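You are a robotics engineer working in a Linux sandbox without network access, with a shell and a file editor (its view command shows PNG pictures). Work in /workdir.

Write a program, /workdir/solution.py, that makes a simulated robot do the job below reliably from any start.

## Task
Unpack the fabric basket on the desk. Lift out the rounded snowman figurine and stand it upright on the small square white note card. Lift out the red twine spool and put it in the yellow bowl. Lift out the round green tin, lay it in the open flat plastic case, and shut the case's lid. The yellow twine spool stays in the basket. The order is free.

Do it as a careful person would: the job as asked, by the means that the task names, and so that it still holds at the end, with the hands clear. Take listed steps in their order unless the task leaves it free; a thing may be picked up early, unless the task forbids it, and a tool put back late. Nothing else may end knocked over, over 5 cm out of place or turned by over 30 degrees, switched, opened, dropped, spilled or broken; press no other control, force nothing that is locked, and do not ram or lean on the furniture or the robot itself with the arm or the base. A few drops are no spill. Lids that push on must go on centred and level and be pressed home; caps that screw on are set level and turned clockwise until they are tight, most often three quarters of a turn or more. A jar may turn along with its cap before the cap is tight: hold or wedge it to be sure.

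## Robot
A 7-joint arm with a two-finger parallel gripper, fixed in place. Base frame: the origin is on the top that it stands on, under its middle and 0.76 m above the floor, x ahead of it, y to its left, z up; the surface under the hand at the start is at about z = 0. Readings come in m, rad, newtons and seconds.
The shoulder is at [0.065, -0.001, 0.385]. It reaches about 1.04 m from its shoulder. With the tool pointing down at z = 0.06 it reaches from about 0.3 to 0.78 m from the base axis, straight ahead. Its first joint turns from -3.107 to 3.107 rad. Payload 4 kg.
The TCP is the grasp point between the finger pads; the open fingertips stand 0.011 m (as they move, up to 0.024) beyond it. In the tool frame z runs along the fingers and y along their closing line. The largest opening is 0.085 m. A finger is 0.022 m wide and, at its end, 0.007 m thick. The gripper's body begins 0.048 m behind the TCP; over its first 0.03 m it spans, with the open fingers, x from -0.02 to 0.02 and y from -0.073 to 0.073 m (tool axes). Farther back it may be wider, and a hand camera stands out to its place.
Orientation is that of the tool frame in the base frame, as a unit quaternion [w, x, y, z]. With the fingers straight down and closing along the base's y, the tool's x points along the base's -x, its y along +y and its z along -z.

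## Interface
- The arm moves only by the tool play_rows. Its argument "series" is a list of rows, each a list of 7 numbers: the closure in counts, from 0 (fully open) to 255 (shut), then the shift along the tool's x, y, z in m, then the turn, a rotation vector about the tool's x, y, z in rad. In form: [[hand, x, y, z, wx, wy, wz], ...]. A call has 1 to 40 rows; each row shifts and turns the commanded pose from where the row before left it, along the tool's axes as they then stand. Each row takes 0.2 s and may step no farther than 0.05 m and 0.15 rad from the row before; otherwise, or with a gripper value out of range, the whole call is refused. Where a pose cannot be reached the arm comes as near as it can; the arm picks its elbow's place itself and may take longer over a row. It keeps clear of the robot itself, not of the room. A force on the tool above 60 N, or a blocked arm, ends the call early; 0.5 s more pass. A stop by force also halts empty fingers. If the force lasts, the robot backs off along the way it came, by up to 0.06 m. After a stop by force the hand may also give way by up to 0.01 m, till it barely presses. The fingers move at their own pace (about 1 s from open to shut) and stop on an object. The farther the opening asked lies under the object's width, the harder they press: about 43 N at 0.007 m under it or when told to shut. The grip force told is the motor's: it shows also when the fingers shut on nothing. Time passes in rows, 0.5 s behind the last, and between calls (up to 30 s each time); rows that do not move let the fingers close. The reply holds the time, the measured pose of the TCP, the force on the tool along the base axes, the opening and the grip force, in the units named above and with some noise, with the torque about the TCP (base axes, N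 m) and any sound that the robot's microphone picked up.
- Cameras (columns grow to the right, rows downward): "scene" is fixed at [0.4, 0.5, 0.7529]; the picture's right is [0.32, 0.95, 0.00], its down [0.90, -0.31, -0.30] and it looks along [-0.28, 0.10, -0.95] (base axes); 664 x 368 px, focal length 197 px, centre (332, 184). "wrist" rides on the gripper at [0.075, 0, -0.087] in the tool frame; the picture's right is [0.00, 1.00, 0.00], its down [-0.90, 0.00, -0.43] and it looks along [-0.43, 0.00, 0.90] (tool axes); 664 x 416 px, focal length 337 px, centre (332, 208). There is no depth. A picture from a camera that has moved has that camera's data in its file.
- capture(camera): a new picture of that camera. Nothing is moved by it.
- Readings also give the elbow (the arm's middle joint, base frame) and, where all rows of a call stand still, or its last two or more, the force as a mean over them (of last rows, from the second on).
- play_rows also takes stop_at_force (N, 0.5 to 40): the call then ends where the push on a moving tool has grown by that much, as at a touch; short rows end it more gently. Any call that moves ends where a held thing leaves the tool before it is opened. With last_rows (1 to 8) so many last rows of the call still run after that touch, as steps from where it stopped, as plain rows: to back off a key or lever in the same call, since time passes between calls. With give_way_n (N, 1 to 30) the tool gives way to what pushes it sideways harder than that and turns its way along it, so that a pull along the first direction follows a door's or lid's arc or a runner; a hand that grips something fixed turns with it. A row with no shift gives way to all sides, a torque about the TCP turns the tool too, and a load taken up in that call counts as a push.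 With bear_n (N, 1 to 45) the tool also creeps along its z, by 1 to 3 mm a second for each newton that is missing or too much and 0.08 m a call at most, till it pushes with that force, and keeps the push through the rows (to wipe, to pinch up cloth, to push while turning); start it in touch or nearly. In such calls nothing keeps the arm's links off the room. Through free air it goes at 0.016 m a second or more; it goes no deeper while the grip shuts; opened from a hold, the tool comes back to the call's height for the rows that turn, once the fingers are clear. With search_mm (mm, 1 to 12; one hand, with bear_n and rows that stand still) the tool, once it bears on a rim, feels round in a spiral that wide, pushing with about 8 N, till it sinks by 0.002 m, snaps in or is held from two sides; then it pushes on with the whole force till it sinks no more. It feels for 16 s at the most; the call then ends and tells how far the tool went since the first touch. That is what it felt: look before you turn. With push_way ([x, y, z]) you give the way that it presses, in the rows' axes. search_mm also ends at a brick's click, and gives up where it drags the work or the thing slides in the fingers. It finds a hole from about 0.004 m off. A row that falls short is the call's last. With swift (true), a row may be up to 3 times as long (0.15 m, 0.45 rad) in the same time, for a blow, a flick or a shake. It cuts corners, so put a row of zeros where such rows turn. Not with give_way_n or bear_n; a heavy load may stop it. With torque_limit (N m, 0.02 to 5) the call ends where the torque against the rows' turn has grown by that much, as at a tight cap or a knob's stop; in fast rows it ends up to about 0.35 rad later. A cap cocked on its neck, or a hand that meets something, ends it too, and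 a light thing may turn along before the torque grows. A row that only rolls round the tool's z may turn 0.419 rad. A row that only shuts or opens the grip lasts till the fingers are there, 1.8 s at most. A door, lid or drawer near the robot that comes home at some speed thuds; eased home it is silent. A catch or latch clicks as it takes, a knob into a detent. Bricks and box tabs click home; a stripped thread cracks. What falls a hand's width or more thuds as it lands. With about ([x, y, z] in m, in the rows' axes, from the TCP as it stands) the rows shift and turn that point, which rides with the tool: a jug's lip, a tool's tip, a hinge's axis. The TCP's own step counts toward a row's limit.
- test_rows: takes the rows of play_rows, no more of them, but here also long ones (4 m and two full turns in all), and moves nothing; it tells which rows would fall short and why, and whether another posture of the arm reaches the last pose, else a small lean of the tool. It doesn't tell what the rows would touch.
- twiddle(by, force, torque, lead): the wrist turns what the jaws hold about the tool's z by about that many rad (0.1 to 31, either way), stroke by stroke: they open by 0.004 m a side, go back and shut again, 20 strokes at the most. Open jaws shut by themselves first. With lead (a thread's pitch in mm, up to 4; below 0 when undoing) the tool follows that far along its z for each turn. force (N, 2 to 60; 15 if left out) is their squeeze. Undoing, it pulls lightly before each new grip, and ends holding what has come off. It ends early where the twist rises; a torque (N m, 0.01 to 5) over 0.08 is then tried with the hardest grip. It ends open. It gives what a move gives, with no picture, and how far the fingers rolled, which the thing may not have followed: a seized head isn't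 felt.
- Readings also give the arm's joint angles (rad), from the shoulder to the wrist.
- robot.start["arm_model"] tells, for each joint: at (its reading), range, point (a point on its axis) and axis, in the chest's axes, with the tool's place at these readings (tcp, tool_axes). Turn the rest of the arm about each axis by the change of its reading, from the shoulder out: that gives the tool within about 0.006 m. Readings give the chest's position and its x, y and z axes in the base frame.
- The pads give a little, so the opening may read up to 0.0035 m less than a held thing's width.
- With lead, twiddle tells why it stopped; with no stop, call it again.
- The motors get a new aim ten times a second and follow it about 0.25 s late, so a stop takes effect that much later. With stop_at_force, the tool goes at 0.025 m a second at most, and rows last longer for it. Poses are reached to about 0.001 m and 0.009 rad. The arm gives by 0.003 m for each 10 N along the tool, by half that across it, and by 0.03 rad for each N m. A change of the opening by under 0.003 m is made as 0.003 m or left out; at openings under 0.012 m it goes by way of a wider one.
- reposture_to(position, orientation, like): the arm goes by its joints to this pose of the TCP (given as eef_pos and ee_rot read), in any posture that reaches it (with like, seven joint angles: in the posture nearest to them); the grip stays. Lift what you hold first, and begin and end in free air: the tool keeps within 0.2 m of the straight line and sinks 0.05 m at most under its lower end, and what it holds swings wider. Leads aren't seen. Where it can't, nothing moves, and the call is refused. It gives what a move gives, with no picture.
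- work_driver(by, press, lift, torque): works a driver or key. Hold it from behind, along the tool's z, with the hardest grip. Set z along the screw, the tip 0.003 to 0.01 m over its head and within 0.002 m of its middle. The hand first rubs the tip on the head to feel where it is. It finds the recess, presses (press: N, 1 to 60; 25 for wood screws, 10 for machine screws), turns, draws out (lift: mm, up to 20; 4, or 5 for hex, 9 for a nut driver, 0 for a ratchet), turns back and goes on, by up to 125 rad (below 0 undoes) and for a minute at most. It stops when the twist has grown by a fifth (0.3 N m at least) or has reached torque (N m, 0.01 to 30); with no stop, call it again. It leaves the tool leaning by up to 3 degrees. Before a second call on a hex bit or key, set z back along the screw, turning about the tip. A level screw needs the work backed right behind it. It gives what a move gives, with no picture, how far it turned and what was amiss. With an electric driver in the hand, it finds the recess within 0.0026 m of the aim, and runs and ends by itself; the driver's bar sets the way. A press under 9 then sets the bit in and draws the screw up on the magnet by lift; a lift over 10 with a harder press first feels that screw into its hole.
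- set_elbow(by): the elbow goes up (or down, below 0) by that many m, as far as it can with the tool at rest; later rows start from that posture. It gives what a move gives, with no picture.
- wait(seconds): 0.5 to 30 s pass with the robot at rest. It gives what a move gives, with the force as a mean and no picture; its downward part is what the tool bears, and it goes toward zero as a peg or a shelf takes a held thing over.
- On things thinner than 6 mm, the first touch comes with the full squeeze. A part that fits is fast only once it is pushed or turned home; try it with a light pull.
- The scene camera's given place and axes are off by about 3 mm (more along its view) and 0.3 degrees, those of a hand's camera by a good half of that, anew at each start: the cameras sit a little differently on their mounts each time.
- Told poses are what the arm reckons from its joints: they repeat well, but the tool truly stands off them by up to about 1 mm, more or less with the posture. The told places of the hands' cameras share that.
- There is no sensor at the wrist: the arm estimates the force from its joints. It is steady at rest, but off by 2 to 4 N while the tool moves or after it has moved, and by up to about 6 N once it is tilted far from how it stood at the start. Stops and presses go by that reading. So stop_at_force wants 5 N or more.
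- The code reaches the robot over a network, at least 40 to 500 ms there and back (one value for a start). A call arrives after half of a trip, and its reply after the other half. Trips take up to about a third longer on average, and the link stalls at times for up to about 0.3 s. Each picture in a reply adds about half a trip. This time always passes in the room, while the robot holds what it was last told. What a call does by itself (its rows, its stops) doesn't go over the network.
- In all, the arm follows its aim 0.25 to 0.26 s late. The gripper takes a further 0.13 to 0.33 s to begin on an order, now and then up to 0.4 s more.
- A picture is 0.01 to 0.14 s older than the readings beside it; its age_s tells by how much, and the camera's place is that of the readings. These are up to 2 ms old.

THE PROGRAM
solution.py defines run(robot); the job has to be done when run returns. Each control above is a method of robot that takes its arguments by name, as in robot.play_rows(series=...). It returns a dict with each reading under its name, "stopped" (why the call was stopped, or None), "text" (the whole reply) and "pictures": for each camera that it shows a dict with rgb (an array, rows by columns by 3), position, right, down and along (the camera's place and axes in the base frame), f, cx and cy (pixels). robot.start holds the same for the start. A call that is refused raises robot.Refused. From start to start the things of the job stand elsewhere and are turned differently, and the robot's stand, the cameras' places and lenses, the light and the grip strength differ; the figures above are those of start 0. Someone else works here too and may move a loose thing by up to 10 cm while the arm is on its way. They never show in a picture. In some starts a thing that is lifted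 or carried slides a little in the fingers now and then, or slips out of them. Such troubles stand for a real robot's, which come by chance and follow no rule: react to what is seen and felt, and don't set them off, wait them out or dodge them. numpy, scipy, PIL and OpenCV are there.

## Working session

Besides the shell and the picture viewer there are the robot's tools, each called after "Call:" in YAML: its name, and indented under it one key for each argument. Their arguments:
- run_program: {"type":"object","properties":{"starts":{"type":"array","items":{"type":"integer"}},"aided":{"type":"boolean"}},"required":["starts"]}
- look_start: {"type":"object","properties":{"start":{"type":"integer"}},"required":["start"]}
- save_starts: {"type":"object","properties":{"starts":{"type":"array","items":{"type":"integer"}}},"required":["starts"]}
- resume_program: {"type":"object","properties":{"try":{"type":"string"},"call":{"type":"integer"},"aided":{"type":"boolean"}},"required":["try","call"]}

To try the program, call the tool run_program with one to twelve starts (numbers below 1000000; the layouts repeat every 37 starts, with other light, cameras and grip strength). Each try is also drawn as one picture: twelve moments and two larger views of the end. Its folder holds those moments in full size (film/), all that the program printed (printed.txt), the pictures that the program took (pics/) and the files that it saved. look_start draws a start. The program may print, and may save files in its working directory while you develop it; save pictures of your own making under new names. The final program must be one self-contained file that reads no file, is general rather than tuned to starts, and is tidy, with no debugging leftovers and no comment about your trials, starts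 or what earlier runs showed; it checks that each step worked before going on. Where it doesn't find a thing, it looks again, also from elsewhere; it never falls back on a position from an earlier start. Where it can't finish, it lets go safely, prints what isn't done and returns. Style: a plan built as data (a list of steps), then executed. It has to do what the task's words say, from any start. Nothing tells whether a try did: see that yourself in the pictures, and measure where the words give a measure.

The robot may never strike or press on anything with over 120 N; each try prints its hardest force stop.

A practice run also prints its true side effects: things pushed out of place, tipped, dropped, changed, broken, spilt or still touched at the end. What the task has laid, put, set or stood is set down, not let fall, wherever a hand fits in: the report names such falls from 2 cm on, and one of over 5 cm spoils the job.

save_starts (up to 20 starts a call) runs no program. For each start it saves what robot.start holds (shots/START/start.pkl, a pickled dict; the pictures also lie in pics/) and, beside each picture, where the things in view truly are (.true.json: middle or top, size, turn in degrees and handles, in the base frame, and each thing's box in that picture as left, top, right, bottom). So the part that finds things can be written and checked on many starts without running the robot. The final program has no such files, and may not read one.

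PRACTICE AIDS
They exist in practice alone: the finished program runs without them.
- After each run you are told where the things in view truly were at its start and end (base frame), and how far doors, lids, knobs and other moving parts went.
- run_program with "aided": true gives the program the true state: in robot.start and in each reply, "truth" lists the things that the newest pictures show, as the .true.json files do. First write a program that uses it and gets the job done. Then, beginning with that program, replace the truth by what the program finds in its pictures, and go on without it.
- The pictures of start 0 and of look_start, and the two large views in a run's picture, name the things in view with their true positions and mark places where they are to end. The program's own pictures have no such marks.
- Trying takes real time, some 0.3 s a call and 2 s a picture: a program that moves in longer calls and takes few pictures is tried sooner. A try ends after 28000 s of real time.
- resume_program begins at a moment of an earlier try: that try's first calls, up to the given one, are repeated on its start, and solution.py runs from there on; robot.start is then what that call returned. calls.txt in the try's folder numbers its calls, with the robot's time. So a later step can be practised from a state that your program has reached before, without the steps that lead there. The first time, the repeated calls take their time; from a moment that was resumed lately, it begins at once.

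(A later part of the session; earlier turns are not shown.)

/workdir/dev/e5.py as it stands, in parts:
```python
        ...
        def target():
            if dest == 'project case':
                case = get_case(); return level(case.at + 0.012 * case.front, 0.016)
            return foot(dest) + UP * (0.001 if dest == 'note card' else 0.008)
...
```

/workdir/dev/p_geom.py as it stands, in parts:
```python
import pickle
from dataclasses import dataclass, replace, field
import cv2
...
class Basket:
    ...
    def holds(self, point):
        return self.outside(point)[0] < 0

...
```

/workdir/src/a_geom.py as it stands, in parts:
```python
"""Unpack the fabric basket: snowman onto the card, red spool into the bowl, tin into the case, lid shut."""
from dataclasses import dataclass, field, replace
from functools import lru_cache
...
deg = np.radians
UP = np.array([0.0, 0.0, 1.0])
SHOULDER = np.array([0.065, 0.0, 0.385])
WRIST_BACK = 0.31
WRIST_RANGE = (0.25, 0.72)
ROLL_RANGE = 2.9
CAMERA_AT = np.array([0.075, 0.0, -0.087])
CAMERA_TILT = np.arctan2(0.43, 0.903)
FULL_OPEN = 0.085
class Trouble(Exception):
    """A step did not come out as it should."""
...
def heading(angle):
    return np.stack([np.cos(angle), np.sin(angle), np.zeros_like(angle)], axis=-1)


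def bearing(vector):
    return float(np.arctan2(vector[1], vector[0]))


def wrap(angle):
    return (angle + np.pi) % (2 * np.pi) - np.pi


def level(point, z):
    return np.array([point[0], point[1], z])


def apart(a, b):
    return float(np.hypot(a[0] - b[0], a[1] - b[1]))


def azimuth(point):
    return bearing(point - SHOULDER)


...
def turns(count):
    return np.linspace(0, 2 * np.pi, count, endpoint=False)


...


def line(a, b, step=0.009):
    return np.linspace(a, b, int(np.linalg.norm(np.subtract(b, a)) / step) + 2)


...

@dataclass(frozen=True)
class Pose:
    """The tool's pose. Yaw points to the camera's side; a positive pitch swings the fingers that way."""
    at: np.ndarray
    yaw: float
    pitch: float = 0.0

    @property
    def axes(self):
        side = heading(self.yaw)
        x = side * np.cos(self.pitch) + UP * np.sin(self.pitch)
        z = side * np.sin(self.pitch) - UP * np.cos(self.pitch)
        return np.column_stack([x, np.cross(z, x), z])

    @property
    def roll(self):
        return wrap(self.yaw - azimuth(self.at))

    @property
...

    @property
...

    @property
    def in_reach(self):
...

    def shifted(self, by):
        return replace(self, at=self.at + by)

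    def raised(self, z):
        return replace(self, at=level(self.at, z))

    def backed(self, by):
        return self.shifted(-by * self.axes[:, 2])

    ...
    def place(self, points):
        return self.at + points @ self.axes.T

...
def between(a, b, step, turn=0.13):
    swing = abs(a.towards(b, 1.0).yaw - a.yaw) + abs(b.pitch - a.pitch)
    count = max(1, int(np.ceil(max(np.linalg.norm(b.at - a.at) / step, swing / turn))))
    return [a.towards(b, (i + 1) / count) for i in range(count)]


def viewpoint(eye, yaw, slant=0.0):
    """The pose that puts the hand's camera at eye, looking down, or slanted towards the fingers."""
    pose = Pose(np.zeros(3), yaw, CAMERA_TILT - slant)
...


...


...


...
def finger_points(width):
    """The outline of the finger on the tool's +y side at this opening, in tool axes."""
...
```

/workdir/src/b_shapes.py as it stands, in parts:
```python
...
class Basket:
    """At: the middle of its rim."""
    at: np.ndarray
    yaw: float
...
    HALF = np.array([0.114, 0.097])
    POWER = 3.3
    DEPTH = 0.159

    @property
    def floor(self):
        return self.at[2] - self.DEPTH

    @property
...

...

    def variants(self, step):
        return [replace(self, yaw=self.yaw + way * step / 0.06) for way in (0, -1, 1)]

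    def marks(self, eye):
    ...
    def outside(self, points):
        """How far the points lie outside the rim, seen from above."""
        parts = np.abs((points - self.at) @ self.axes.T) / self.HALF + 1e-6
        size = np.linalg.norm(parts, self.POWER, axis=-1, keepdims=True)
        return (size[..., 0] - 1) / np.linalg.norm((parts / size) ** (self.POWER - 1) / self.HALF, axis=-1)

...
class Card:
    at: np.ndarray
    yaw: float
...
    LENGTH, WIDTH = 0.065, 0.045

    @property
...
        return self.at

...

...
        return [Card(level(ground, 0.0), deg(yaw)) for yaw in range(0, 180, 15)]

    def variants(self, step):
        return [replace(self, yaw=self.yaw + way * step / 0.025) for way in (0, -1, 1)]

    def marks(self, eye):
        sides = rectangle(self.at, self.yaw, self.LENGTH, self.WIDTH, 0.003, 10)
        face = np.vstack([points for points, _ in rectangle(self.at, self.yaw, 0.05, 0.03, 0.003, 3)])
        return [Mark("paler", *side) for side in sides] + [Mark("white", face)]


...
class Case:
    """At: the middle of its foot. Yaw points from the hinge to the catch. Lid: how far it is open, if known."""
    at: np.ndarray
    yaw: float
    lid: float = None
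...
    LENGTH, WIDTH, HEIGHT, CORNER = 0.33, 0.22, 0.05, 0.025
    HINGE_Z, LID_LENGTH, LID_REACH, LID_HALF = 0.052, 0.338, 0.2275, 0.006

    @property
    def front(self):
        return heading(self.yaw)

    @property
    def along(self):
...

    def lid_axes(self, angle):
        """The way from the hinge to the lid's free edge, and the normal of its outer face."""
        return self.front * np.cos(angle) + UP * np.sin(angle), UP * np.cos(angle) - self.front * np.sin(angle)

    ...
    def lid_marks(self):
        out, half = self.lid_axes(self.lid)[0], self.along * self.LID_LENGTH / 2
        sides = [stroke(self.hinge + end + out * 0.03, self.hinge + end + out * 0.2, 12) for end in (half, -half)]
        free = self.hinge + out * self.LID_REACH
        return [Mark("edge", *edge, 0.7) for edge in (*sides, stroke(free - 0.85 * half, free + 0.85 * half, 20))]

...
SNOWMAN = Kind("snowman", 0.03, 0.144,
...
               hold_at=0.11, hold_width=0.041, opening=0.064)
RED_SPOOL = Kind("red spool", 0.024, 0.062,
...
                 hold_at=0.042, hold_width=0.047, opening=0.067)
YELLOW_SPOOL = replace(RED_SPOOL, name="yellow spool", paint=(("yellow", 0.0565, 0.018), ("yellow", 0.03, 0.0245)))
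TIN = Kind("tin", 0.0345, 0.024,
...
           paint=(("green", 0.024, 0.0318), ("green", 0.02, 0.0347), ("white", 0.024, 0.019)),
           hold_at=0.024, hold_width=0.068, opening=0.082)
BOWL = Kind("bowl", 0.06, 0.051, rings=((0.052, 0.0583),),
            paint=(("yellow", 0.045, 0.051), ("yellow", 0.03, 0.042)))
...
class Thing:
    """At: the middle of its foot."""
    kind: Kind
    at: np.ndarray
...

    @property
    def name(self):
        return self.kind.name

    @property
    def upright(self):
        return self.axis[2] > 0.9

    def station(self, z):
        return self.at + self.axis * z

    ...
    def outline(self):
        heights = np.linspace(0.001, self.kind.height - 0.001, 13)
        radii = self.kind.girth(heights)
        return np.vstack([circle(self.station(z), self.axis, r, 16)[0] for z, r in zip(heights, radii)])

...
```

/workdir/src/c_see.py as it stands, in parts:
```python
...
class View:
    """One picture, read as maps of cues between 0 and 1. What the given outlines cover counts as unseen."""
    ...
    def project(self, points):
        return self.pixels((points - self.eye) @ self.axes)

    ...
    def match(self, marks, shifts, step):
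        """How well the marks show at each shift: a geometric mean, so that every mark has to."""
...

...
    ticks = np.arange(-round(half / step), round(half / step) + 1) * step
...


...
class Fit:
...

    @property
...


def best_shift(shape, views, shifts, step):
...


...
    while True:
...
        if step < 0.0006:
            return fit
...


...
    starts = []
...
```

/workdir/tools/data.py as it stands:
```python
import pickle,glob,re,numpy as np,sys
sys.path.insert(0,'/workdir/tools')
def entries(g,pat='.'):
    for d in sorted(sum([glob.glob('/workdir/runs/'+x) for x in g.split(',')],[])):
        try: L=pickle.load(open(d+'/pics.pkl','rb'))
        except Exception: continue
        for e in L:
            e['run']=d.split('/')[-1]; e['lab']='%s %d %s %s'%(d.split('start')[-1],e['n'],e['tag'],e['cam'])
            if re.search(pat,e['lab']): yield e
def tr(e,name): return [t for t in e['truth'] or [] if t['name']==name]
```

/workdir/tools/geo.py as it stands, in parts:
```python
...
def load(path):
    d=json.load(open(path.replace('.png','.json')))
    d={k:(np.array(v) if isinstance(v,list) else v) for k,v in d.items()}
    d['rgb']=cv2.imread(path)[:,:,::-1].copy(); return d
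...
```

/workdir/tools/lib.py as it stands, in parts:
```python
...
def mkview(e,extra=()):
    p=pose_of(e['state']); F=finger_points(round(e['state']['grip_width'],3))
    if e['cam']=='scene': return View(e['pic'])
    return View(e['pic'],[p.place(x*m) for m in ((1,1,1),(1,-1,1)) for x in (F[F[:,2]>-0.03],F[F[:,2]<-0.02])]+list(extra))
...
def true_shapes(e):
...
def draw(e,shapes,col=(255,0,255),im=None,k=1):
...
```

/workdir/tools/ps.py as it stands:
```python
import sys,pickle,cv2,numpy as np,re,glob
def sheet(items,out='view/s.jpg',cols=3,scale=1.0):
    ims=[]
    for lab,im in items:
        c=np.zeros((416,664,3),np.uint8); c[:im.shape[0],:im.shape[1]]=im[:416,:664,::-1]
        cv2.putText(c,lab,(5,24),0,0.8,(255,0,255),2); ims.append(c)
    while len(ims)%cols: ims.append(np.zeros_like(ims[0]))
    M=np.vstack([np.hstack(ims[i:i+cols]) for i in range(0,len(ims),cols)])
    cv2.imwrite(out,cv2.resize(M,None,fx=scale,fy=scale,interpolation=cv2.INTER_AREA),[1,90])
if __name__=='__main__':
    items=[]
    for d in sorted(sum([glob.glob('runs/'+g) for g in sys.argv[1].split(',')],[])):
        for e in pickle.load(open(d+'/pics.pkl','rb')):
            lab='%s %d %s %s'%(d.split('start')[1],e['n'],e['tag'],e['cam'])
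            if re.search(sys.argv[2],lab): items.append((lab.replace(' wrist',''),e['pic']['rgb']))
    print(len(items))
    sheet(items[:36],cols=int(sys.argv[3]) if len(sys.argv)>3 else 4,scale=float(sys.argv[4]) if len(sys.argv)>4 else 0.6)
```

```bash
cd /workdir && python3 - <<'E'
s=open('src/a_geom.py').read()
s=s.replace('''        stretch = np.linalg.norm(self.backed(WRIST_BACK).at - SHOULDER)
        return WRIST_RANGE[0] < stretch < WRIST_RANGE[1] and abs(self.roll) < ROLL_RANGE
''','''        stretch = np.linalg.norm(self.wrist - SHOULDER)
        return (WRIST_RANGE[0] < stretch < WRIST_RANGE[1] and apart(self.wrist, SHOULDER) > 0.2
                and abs(self.roll) < ROLL_RANGE)
''')
s=s.replace('''    @property
    def roll(self):
        return wrap(self.yaw - azimuth(self.at))
''','''    @property
    def roll(self):
        return wrap(self.yaw - azimuth(self.at))

    @property
    def eye(self):
        return self.place(CAMERA_AT)

    @property
    def wrist(self):
        return self.at - WRIST_BACK * self.axes[:, 2]
''')
s=s.replace('''    return pose.shifted(eye - pose.place(CAMERA_AT))
''','''    return pose.shifted(eye - pose.eye)


def overlook(target, yaw, pitch, z):
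    """The pose at this height from which the target shows high in the picture, clear of what the hand holds."""
    pose = Pose(level(target, z), yaw, pitch)
    offset = heading(yaw) * np.tan(CAMERA_TILT - deg(18) - pitch) * (pose.eye[2] - target[2])
    return pose.shifted(level(target + offset - pose.eye, 0))


def trace(poses, step=0.025):
    return [pose for a, b in zip(poses, poses[1:]) for pose in between(a, b, step)]
''')
s=s.replace('''def line(a, b''','''def swings(step):
    """Turns all round in steps of so many degrees, the smallest first."""
    return deg(sorted(range(-180, 180, step), key=abs))


def line(a, b''')
open('src/a_geom.py','w').write(s)

s=open('src/b_shapes.py').read()
s=s.replace('''@dataclass(frozen=True)
class Basket:''','''@dataclass(frozen=True)
class Grain:
    """How a shape is searched for: in tiles, by steps within them, and the score from which it counts as seen."""
    tile: float
    step: float
    sure: float


@dataclass(frozen=True)
class Basket:''')
s=s.replace('''    name = "basket"
''','''    name, grain = "basket", Grain(0.2, 0.0125, 0.33)
''')
s=s.replace('''        return ([replace(self, yaw=self.yaw + way * step / 0.06) for way in (0, -1, 1)]
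                + [replace(self, at=self.at + way * 2 * step * UP) for way in (-1, 1)])
''','''        return [replace(self, yaw=self.yaw + way * step / 0.06) for way in (0, -1, 1)]
''')
s=s.replace('''    def variants(self, step):
        return [replace(self, yaw=self.yaw + way * step / 0.06)''','''    def guesses(self, ground):
        return [Basket(ground + UP * (self.DEPTH + stack), deg(yaw))
                for stack in (0.01, 0.04) for yaw in range(0, 180, 30)]

    def variants(self, step):
        return [replace(self, yaw=self.yaw + way * step / 0.06)''')
s=s.replace('''    name = "note card"
    LENGTH, WIDTH = 0.065, 0.045
''','''    name, grain = "note card", Grain(0.15, 0.005, 0.4)
    LENGTH, WIDTH = 0.065, 0.045

    @property
    def seat(self):
        return self.at

    def bears(self, thing):
        return thing.upright and apart(thing.at, self.at) < 0.012

    def guesses(self, ground):
        return [Card(ground, deg(yaw)) for yaw in range(0, 180, 15)]
''')
s=s.replace('''    name = "case"
''','''    name, grain = "case", Grain(0.2, 0.0125, 0.33)
''')
s=s.replace('''    def lid_axes(self, angle):''','''    @property
    def seat(self):
        return self.at + 0.012 * self.front + 0.016 * UP

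    def bears(self, thing):
        offsets = np.abs([self.along, self.front] @ (thing.at - self.at)) + thing.kind.radius
        return (offsets < (self.LENGTH / 2, self.WIDTH / 2)).all() and thing.outline()[:, 2].max() < self.HEIGHT

    def guesses(self, ground):
        return [Case(level(ground, 0.0), deg(yaw)) for yaw in range(0, 180, 10)]

    def lid_axes(self, angle):''')
s=s.replace('''               balls=((0.03, 0.03), (0.07, 0.0245), (0.105, 0.02)),
               drums=((0.085, 0.091, 0.019), (0.12, 0.124, 0.0205), (0.124, 0.144, 0.0125)),
               paint=(("brown", 0.04, 0.0285), ("brown", 0.088, 0.0192)),''','''               balls=((0.0305, 0.0282), (0.074, 0.025), (0.111, 0.02)),
               drums=((0.091, 0.093, 0.019), (0.125, 0.1275, 0.0205), (0.1275, 0.145, 0.0125)),
               paint=(("brown", 0.04, 0.0268), ("brown", 0.092, 0.0192)),''')
s=s.replace('''                 drums=((0.0, 0.062, 0.012), (0.004, 0.058, 0.0235)),
                 paint=(("red", 0.058, 0.018), ("red", 0.03, 0.0237)),''','''                 drums=((0.0, 0.063, 0.0115), (0.007, 0.0565, 0.0243)),
                 paint=(("red", 0.0565, 0.018), ("red", 0.03, 0.0245)),''')
s=s.replace('''("yellow", 0.058, 0.018), ("yellow", 0.03, 0.0237)''','''("yellow", 0.0565, 0.018), ("yellow", 0.03, 0.0245)''')
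s=s.replace('''drums=((0.0, 0.016, 0.033), (0.016, 0.024, 0.0345)), rings=((0.024, 0.0225),),''','''drums=((0.0, 0.017, 0.0335), (0.017, 0.024, 0.0345)), rings=((0.024, 0.023),),''')
s=s.replace('''rings=((0.051, 0.06), (0.051, 0.057)),''','''rings=((0.052, 0.0583),),''')
s=s.replace('''    axis: np.ndarray = None

    def __post_init__(self):
        if self.axis is None:
            object.__setattr__(self, "axis", UP)
''','''    axis: np.ndarray = field(default_factory=UP.copy)
    grain = Grain(0.048, 0.004, 0.36)
''')
s=s.replace('''    def variants(self, step):
        return [self]
''','''    def guesses(self, ground):
        return [replace(self, at=ground, axis=UP)]

    def variants(self, step):
        return [self]
''')
s+='''@dataclass(frozen=True)
class Bowl(Thing):
    grain = Grain(0.2, 0.008, 0.33)

    @property
    def seat(self):
        return self.at + 0.008 * UP

    def bears(self, thing):
        return apart(thing.station(thing.kind.height / 2), self.at) < 0.035

    def guesses(self, ground):
        return [replace(self, at=level(ground, 0.0))]


'''
s=s.replace("return [Card(ground, deg(yaw))","return [Card(level(ground, 0.0), deg(yaw))")
s=s.replace("return [Basket(ground + UP * (self.DEPTH + stack), deg(yaw))","return [Basket(level(ground, self.DEPTH + stack), deg(yaw))")
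open('src/b_shapes.py','w').write(s)

s=open('src/a_geom.py').read()
s=s.replace("import dataclass, replace","import dataclass, field, replace")
open('src/a_geom.py','w').write(s)

s=open('src/c_see.py').read()
s=s[:s.index('def square(')]+'''def square(half, step, heights=(0.0,)):
    ticks = np.arange(-round(half / step), round(half / step) + 1) * step
    return np.array(list(product(ticks, ticks, heights)))


@dataclass(frozen=True, order=True)
class Fit:
    score: float
    shape: object = field(compare=False)

    @property
    def sure(self):
        return self.score >= self.shape.grain.sure


def best_shift(shape, views, shifts, step):
    scores = np.mean([view.match(shape.marks(view.eye), shifts, step) for view in views], axis=0)
    return Fit(float(scores.max()), replace(shape, at=shape.at + shifts[scores.argmax()]))


def refine(shape, views, step=0.003, height_too=False):
    """The best fit near the shape, by ever finer shifts and turns."""
    while True:
        shifts = square(2 * step, step, (0.0, -3 * step, 3 * step) if height_too else (0.0,))
        fit = max(best_shift(variant, views, shifts, step) for variant in shape.variants(step))
        if step < 0.0006:
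            return fit
        shape, step = fit.shape, 0.6 * step


def search(shape, views, centre, radius, ground):
    """The best fit of such a shape within about the radius of the centre. Ground tells what it would stand on."""
    grain = shape.grain
    spots = [ground(centre + shift) for shift in square(radius, grain.tile)
             if np.linalg.norm(shift) < radius + 0.7 * grain.tile]
    shifts = square(min(radius, grain.tile / 2), grain.step)
    rough = [best_shift(guess, views, shifts, grain.step) for spot in spots for guess in shape.guesses(spot)]
    starts = []
    for fit in sorted(rough, reverse=True):
        if len(starts) < 5 and sum(apart(fit.shape.at, other.at) < 2.5 * grain.step for other in starts) < 2:
            starts.append(fit.shape)
    return max(refine(start, views, 0.6 * grain.step, isinstance(shape, Basket)) for start in starts)


def with_lid(case, view, before):
    """The case with its hinge's side and its lid's angle. The side stays as it was before, if that is known."""
    yaws = [case.yaw, case.yaw + np.pi]
    if before is not None:
        yaws = [min(yaws, key=lambda yaw: abs(wrap(yaw - before.yaw)))]
    options = [Case(case.at, yaw, deg(lid)) for yaw in yaws for lid in range(0 if before else 20, 92, 2)]
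    likeliest = max(options, key=lambda option: view.match(option.lid_marks(), np.zeros((1, 3)), 0.004)[0])
    return refine(likeliest, [view], 0.002).shape


'''
open('src/c_see.py','w').write(s)
E
cat > src/d_arm.py <<'E'
# ---------------------------------------------------------------- moving the arm

TRAVEL_Z = 0.35
LIGHT_TOUCH = 7


class Arm:
    """The robot's controls in terms of poses. Every move is checked for arrival and for a lost load."""

    def __init__(self, robot):
        self.robot = robot
        self.state = robot.start
        self.opening = FULL_OPEN
        self.load = None
        self.clicks = 0
        self.eye_shift, self.centre_shift = np.zeros(2), np.zeros(2)

    @property
    def at(self):
        return np.array(self.state["eef_pos"], dtype=float)

    @property
    def axes(self):
        return Rotation.from_quat(np.roll(self.state["ee_rot"], -1)).as_matrix()

    @property
    def pose(self):
        _, y, z = self.axes.T
        yaw = bearing(y) + np.pi / 2
        return Pose(self.at, yaw, float(np.arctan2(z @ heading(yaw), -z[2])))

    @property
    def width(self):
        return self.state["grip_width"]

    @property
    def closure(self):
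        return int(round((FULL_OPEN - self.opening) / FULL_OPEN * 255))

    def load_points(self):
        return self.load.outline() if self.load else np.zeros((0, 3))

    def play(self, rows, **options):
        self.state = self.robot.play_rows(series=rows, **options)
        self.clicks += "click" in self.state["text"]
        if self.load and ("left the tool" in self.state["text"] or self.width < self.load.kind.hold_width - 0.015):
            name, self.load = self.load.name, None
            raise Trouble(f"the {name} slipped out of the fingers")

    def feel(self, poses, step, force):
        """Goes through the poses, and tells whether a touch of that force ended the move."""
        path = trace([self.pose, *poses], step)
        for first in range(0, len(path), 40):
            at, axes, rows = self.at, self.axes, []
            for pose in path[first:first + 40]:
                shift, turn = axes.T @ (pose.at - at), Rotation.from_matrix(axes.T @ pose.axes).as_rotvec()
                shift *= 0.049 / max(np.linalg.norm(shift), 0.049)
                turn *= 0.149 / max(np.linalg.norm(turn), 0.149)
                rows.append([self.closure, *shift.tolist(), *turn.tolist()])
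                at, axes = at + axes @ shift, axes @ Rotation.from_rotvec(turn).as_matrix()
            self.play(rows, **({"stop_at_force": force} if force else {}))
            if "out of reach" in self.state["text"] and np.linalg.norm(self.at - at) > 0.004:
                raise Trouble("a pose was out of the arm's reach")
            if self.state["stopped"]:
                return True
        return False

    def move(self, *poses, step=0.04, guard=None):
        if self.feel(poses, step, guard) or np.linalg.norm(self.at - poses[-1].at) > 0.006:
            raise Trouble("the hand met something on its way")

    def jaws(self, opening):
        self.opening = opening
        self.play([[self.closure, 0, 0, 0, 0, 0, 0]])

    def rise(self):
        """Straight up to the height of travel, or as near to it as the arm reaches."""
        ladder = [self.pose.raised(z) for z in np.arange(TRAVEL_Z, self.at[2] + 0.005, -0.01)]
        top = next((pose for pose in ladder if np.linalg.norm(pose.wrist - SHOULDER) < WRIST_RANGE[1]), None)
        if top:
            self.move(top)

    def travel(self, pose):
        """Takes the empty hand to a pose high above the desk. It goes by the joints, so the elbow stays up."""
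        self.rise()
        quaternion = np.roll(Rotation.from_matrix(pose.axes).as_quat(), 1)
        like = [azimuth(pose.wrist), 0.3, 0.0, 1.5, 0.0, 1.3, float(pose.roll)]
        try:
            self.state = self.robot.reposture_to(position=pose.at.tolist(), orientation=quaternion.tolist(), like=like)
        except self.robot.Refused:
            self.move(pose)
        if np.linalg.norm(self.at - pose.at) > 0.006:
            raise Trouble("the arm did not get to where it was sent")

    def view(self, picture):
        """A picture of the hand's camera, with the mount's error taken out and fingers and load masked."""
        finger, pose = finger_points(round(self.width, 3)), self.pose
        parts = [part * (1, side, 1) for side in (-1, 1)
                 for part in (finger[finger[:, 2] > -0.03], finger[finger[:, 2] < -0.02])]
        if self.load:
            parts.append(self.load_points())
        eye = picture["position"] + self.eye_shift @ [picture["right"], picture["down"]]
        cx, cy = self.centre_shift + (picture["cx"], picture["cy"])
        return View({**picture, "position": eye, "cx": cx, "cy": cy}, [pose.place(part) for part in parts])

    def picture(self, camera):
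        return self.robot.capture(camera=camera)["pictures"][camera]

    def look(self):
        return self.view(self.picture("wrist"))


E
cat > tools/ev.py <<'E'
exec(open('/workdir/tools/lib.py').read())
# ev.py RUNS 'tag regex' name radius : wide search, true vs false scores
PROTO={'note card':Card(UP,0),'case':Case(UP,0),'bowl':Bowl(BOWL,UP),'basket':Basket(UP,0),'snowman':Thing(SNOWMAN,UP),'tin':Thing(TIN,UP),'red spool':Thing(RED_SPOOL,UP),'yellow spool':Thing(YELLOW_SPOOL,UP)}
n=sys.argv[3]; rad=float(sys.argv[4]); R={}; last={}; t0=time.time(); cnt=0
for e in entries(sys.argv[1]):
    T=true_shapes(e); last.setdefault(e['run'],{}).update(T); L=last[e['run']]
    if not re.search(sys.argv[2],e['lab']) or n not in L: continue
    extra=[L[k].outline() for k in('snowman','tin','red spool') if k in L and e['tag'].startswith('held') and np.linalg.norm(L[k].station(L[k].kind.hold_at)-e['state']['eef_pos'])<.02]
    v=mkview(e,extra); t=L[n]; b=L.get('basket')
    g=lambda p:level(p,b.floor if b and b.outside(p)<.03 else t.at[2] if isinstance(t,Thing) and apart(p,t.at)<.06 else 0)
    f=search(PROTO[n],[v],level(v.eye,0) if len(sys.argv)<6 else t.at+[.02,.01,0],rad,g); cnt+=1
    d=apart(f.shape.at,t.at); x=''
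    if n=='case' and d<.02 and t.lid is not None:
        c=with_lid(f.shape,v,None if t.lid>1 else t); x='(%.0f,%.0f)'%(np.degrees(wrap(c.yaw-t.yaw)),np.degrees(c.lid-t.lid))
    R.setdefault(e['tag'][:12],[]).append(('%d/%d'%(100*f.score,1000*d) if d<.02 else 'X%d'%(100*f.score))+x)
for k in R: print(k.ljust(12),' '.join(R[k]))
print('%.1fs each'%((time.time()-t0)/max(cnt,1)))
E
(python3 tools/ev.py '010_*' '(v1 wrist|case1|bowl wrist|card wrist|held2 snow|held3 snow|placed1 snow)' 'note card' .3 > /tmp/o1; python3 tools/ev.py '010_*' '(v1 wrist|case1|card wrist|held2 red|held3 red|placed1 red)' bowl .3 > /tmp/o3) & python3 tools/ev.py '010_*,009_start8' '(v1 wrist|case0|case1|bowl wrist|held2 ring|held3 ring|case2|shut1)' case .3 > /tmp/o2; wait; cat /tmp/o1 /tmp/o2 /tmp/o3
```

```text
v1           X34 X34 X33 X32 X33 X34 X34 X32 X34 X33
case1        X40 X40 X37 X37 X37 X38 X43 X42 X40 X38
bowl         58/2 42/0 56/0 44/3 X33 52/2 X37 42/3 47/0 46/3
card         67/2 64/1 65/0 66/3 62/2 66/2 69/1 71/2 71/0 70/1
held2 snowma X32 X31 X21 X34 X20 X35 X34 X33 X32 X33
held3 snowma 40/2 45/0 X33 44/0 X32 X28 40/1 41/2 42/2 40/1
placed1 snow X29 X28 37/2 X28 X25 29/1 X30 X28 X36 X33
1.3s each
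v1           X25 X26 X27 32/2(0,-61) 30/2(180,-4) X27 X23 33/6(-0,-58) X27 X29 34/1(-0,-61)
case0        34/4(0,1) 55/2(-0,2) 49/2(-0,2) 53/2(-0,2) 49/2(-0,2) 35/4(0,2) 46/0(-0,0) 54/2(-0,2) 55/1(1,2) 53/0(-0,2) 53/2(-0,2)
case1        48/4(1,1) 50/3(-0,0) 48/2(0,1) 44/1(0,0) 46/2(0,1) 50/5(0,0) 44/1(-0,1) 49/2(0,0) 44/1(1,0) 44/0(0,0) 49/2(-0,1)
bowl         X23 X26 X21 X24 X24 X23 X24 X25 X22 X25 X25
held2 ring t 36/4(-180,6) X27 34/0(0,2) 35/2(0,2) 31/3(180,1) 37/4(0,0) 32/5(-0,-58) 34/1(-180,2) 32/4(1,-56) 30/0(180,2) 35/2(0,-56)
held3 ring t X20 X25 23/5(-0,-54) X26 X22 23/4(0,-58) X24 X24 X25 X24 X25
shut1        28/2(2,0) 43/1(-0,-32) 29/2(1,0) 40/0(0,0) 27/1(1,0) 32/2(-0,0) 28/1(1,73) 36/2(1,0) 51/3(1,0) 48/1(0,0) 38/1(0,0)
case2        39/1(180,-3) 47/2(0,1) 44/2(-0,0) 45/2(0,1) 48/5(0,0) 43/1(-0,1) 48/1(0,0) 43/1(1,0) 43/0(0,0) 48/2(-0,1)
0.8s each
v1           68/1 60/3 45/2 61/3 61/3 63/3 56/4 68/5 65/3 46/0
case1        X19 X20 X18 X18 X16 X16 X18 X18 X17 X18
card         56/2 47/4 51/2 48/3 52/5 53/0 49/2 51/3 51/0 51/2
held2 red    65/4 56/1 64/3 56/3 63/1 62/2 66/0 65/4 66/0 65/2
held3 red    45/3 39/3 49/2 43/2 46/1 48/2 46/3 51/3 50/0 46/1
placed1 red  65/5 59/1 66/4 60/3 62/1 62/2 63/0 68/3 65/0 62/2
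0.2s each
```

```bash
cd /workdir && cat > /tmp/a.py <<'E'
exec(open('/workdir/tools/lib.py').read())
from ps import sheet
it=[]
for e in entries('010_start38,010_start46','(held2 snow|held2 ring|held2 red)'):
    L=true_shapes(e); extra=[L[k].outline() for k in('snowman','tin','red spool') if k in L and np.linalg.norm(L[k].station(L[k].kind.hold_at)-e['state']['eef_pos'])<.02]
    v=mkview(e,extra); im=e['pic']['rgb'].copy(); im[v.blind>0,1]//=2
    it.append((e['lab'][:16],draw(e,[L[k] for k in('note card','case') if k in L],im=im)))
sheet(it,cols=3,scale=.8)
E
python3 /tmp/a.py
```

```text
(no output)
```

View /workdir/view/s.jpg

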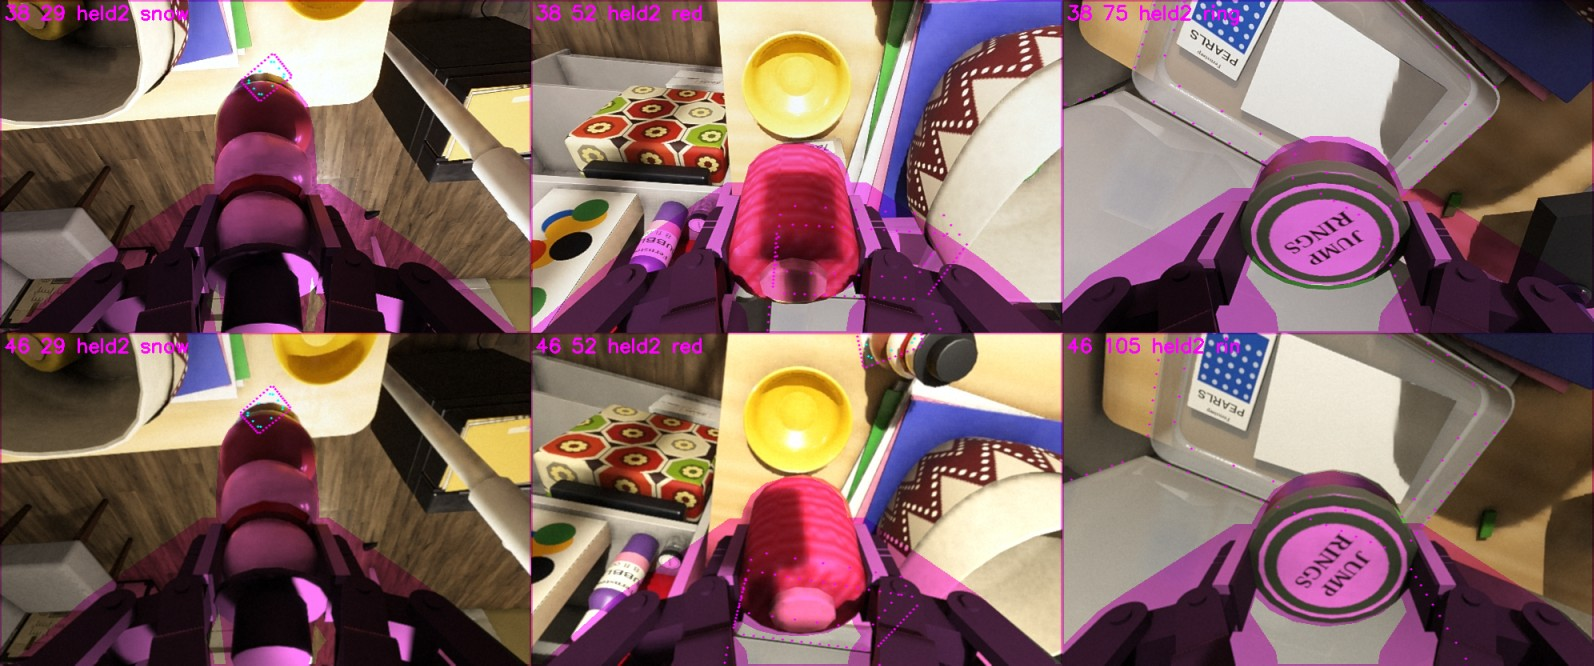

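```bash
cd /workdir && cat > /tmp/a.py <<'E'
exec(open('/workdir/tools/lib.py').read())
ims=[]
for e in list(entries('010_start48,010_start49,010_start38','(v1 wrist|case1|card wrist)')):
    v=mkview(e); f=search(Card(UP,0),[v],level(v.eye,0),.3,lambda p:p)
    print(e['lab'],round(f.score,2),[round(float(v.match([m],np.zeros((1,3)),0)[0]),2) for m in f.shape.marks(v.eye)])
    im=draw(e,[f.shape],k=2); c=(v.project(f.shape.at)*2).astype(int); im=cv2.getRectSubPix(im,(180,180),(float(c[0]),float(c[1]))); ims.append(im[:,:,::-1])
cv2.imwrite('view/s.jpg',np.hstack(ims))
E
python3 /tmp/a.py
```

```text
38 2 v1 wrist 0.35 [0.23, 0.22, 0.43, 0.3, 0.72]
38 9 case1 wrist 0.4 [0.3, 0.47, 0.52, 0.19, 0.72]
38 13 card wrist 0.65 [0.63, 0.6, 0.5, 0.59, 1.0]
48 2 v1 wrist 0.34 [0.33, 0.33, 0.44, 0.22, 0.45]
48 9 case1 wrist 0.44 [0.42, 0.25, 0.5, 0.64, 0.47]
48 13 card wrist 0.69 [0.62, 0.68, 0.6, 0.62, 1.0]
49 2 v1 wrist 0.32 [0.23, 0.3, 0.44, 0.15, 0.67]
49 9 case1 wrist 0.42 [0.32, 0.6, 0.64, 0.17, 0.63]
49 13 card wrist 0.71 [0.69, 0.71, 0.6, 0.61, 1.0]
```

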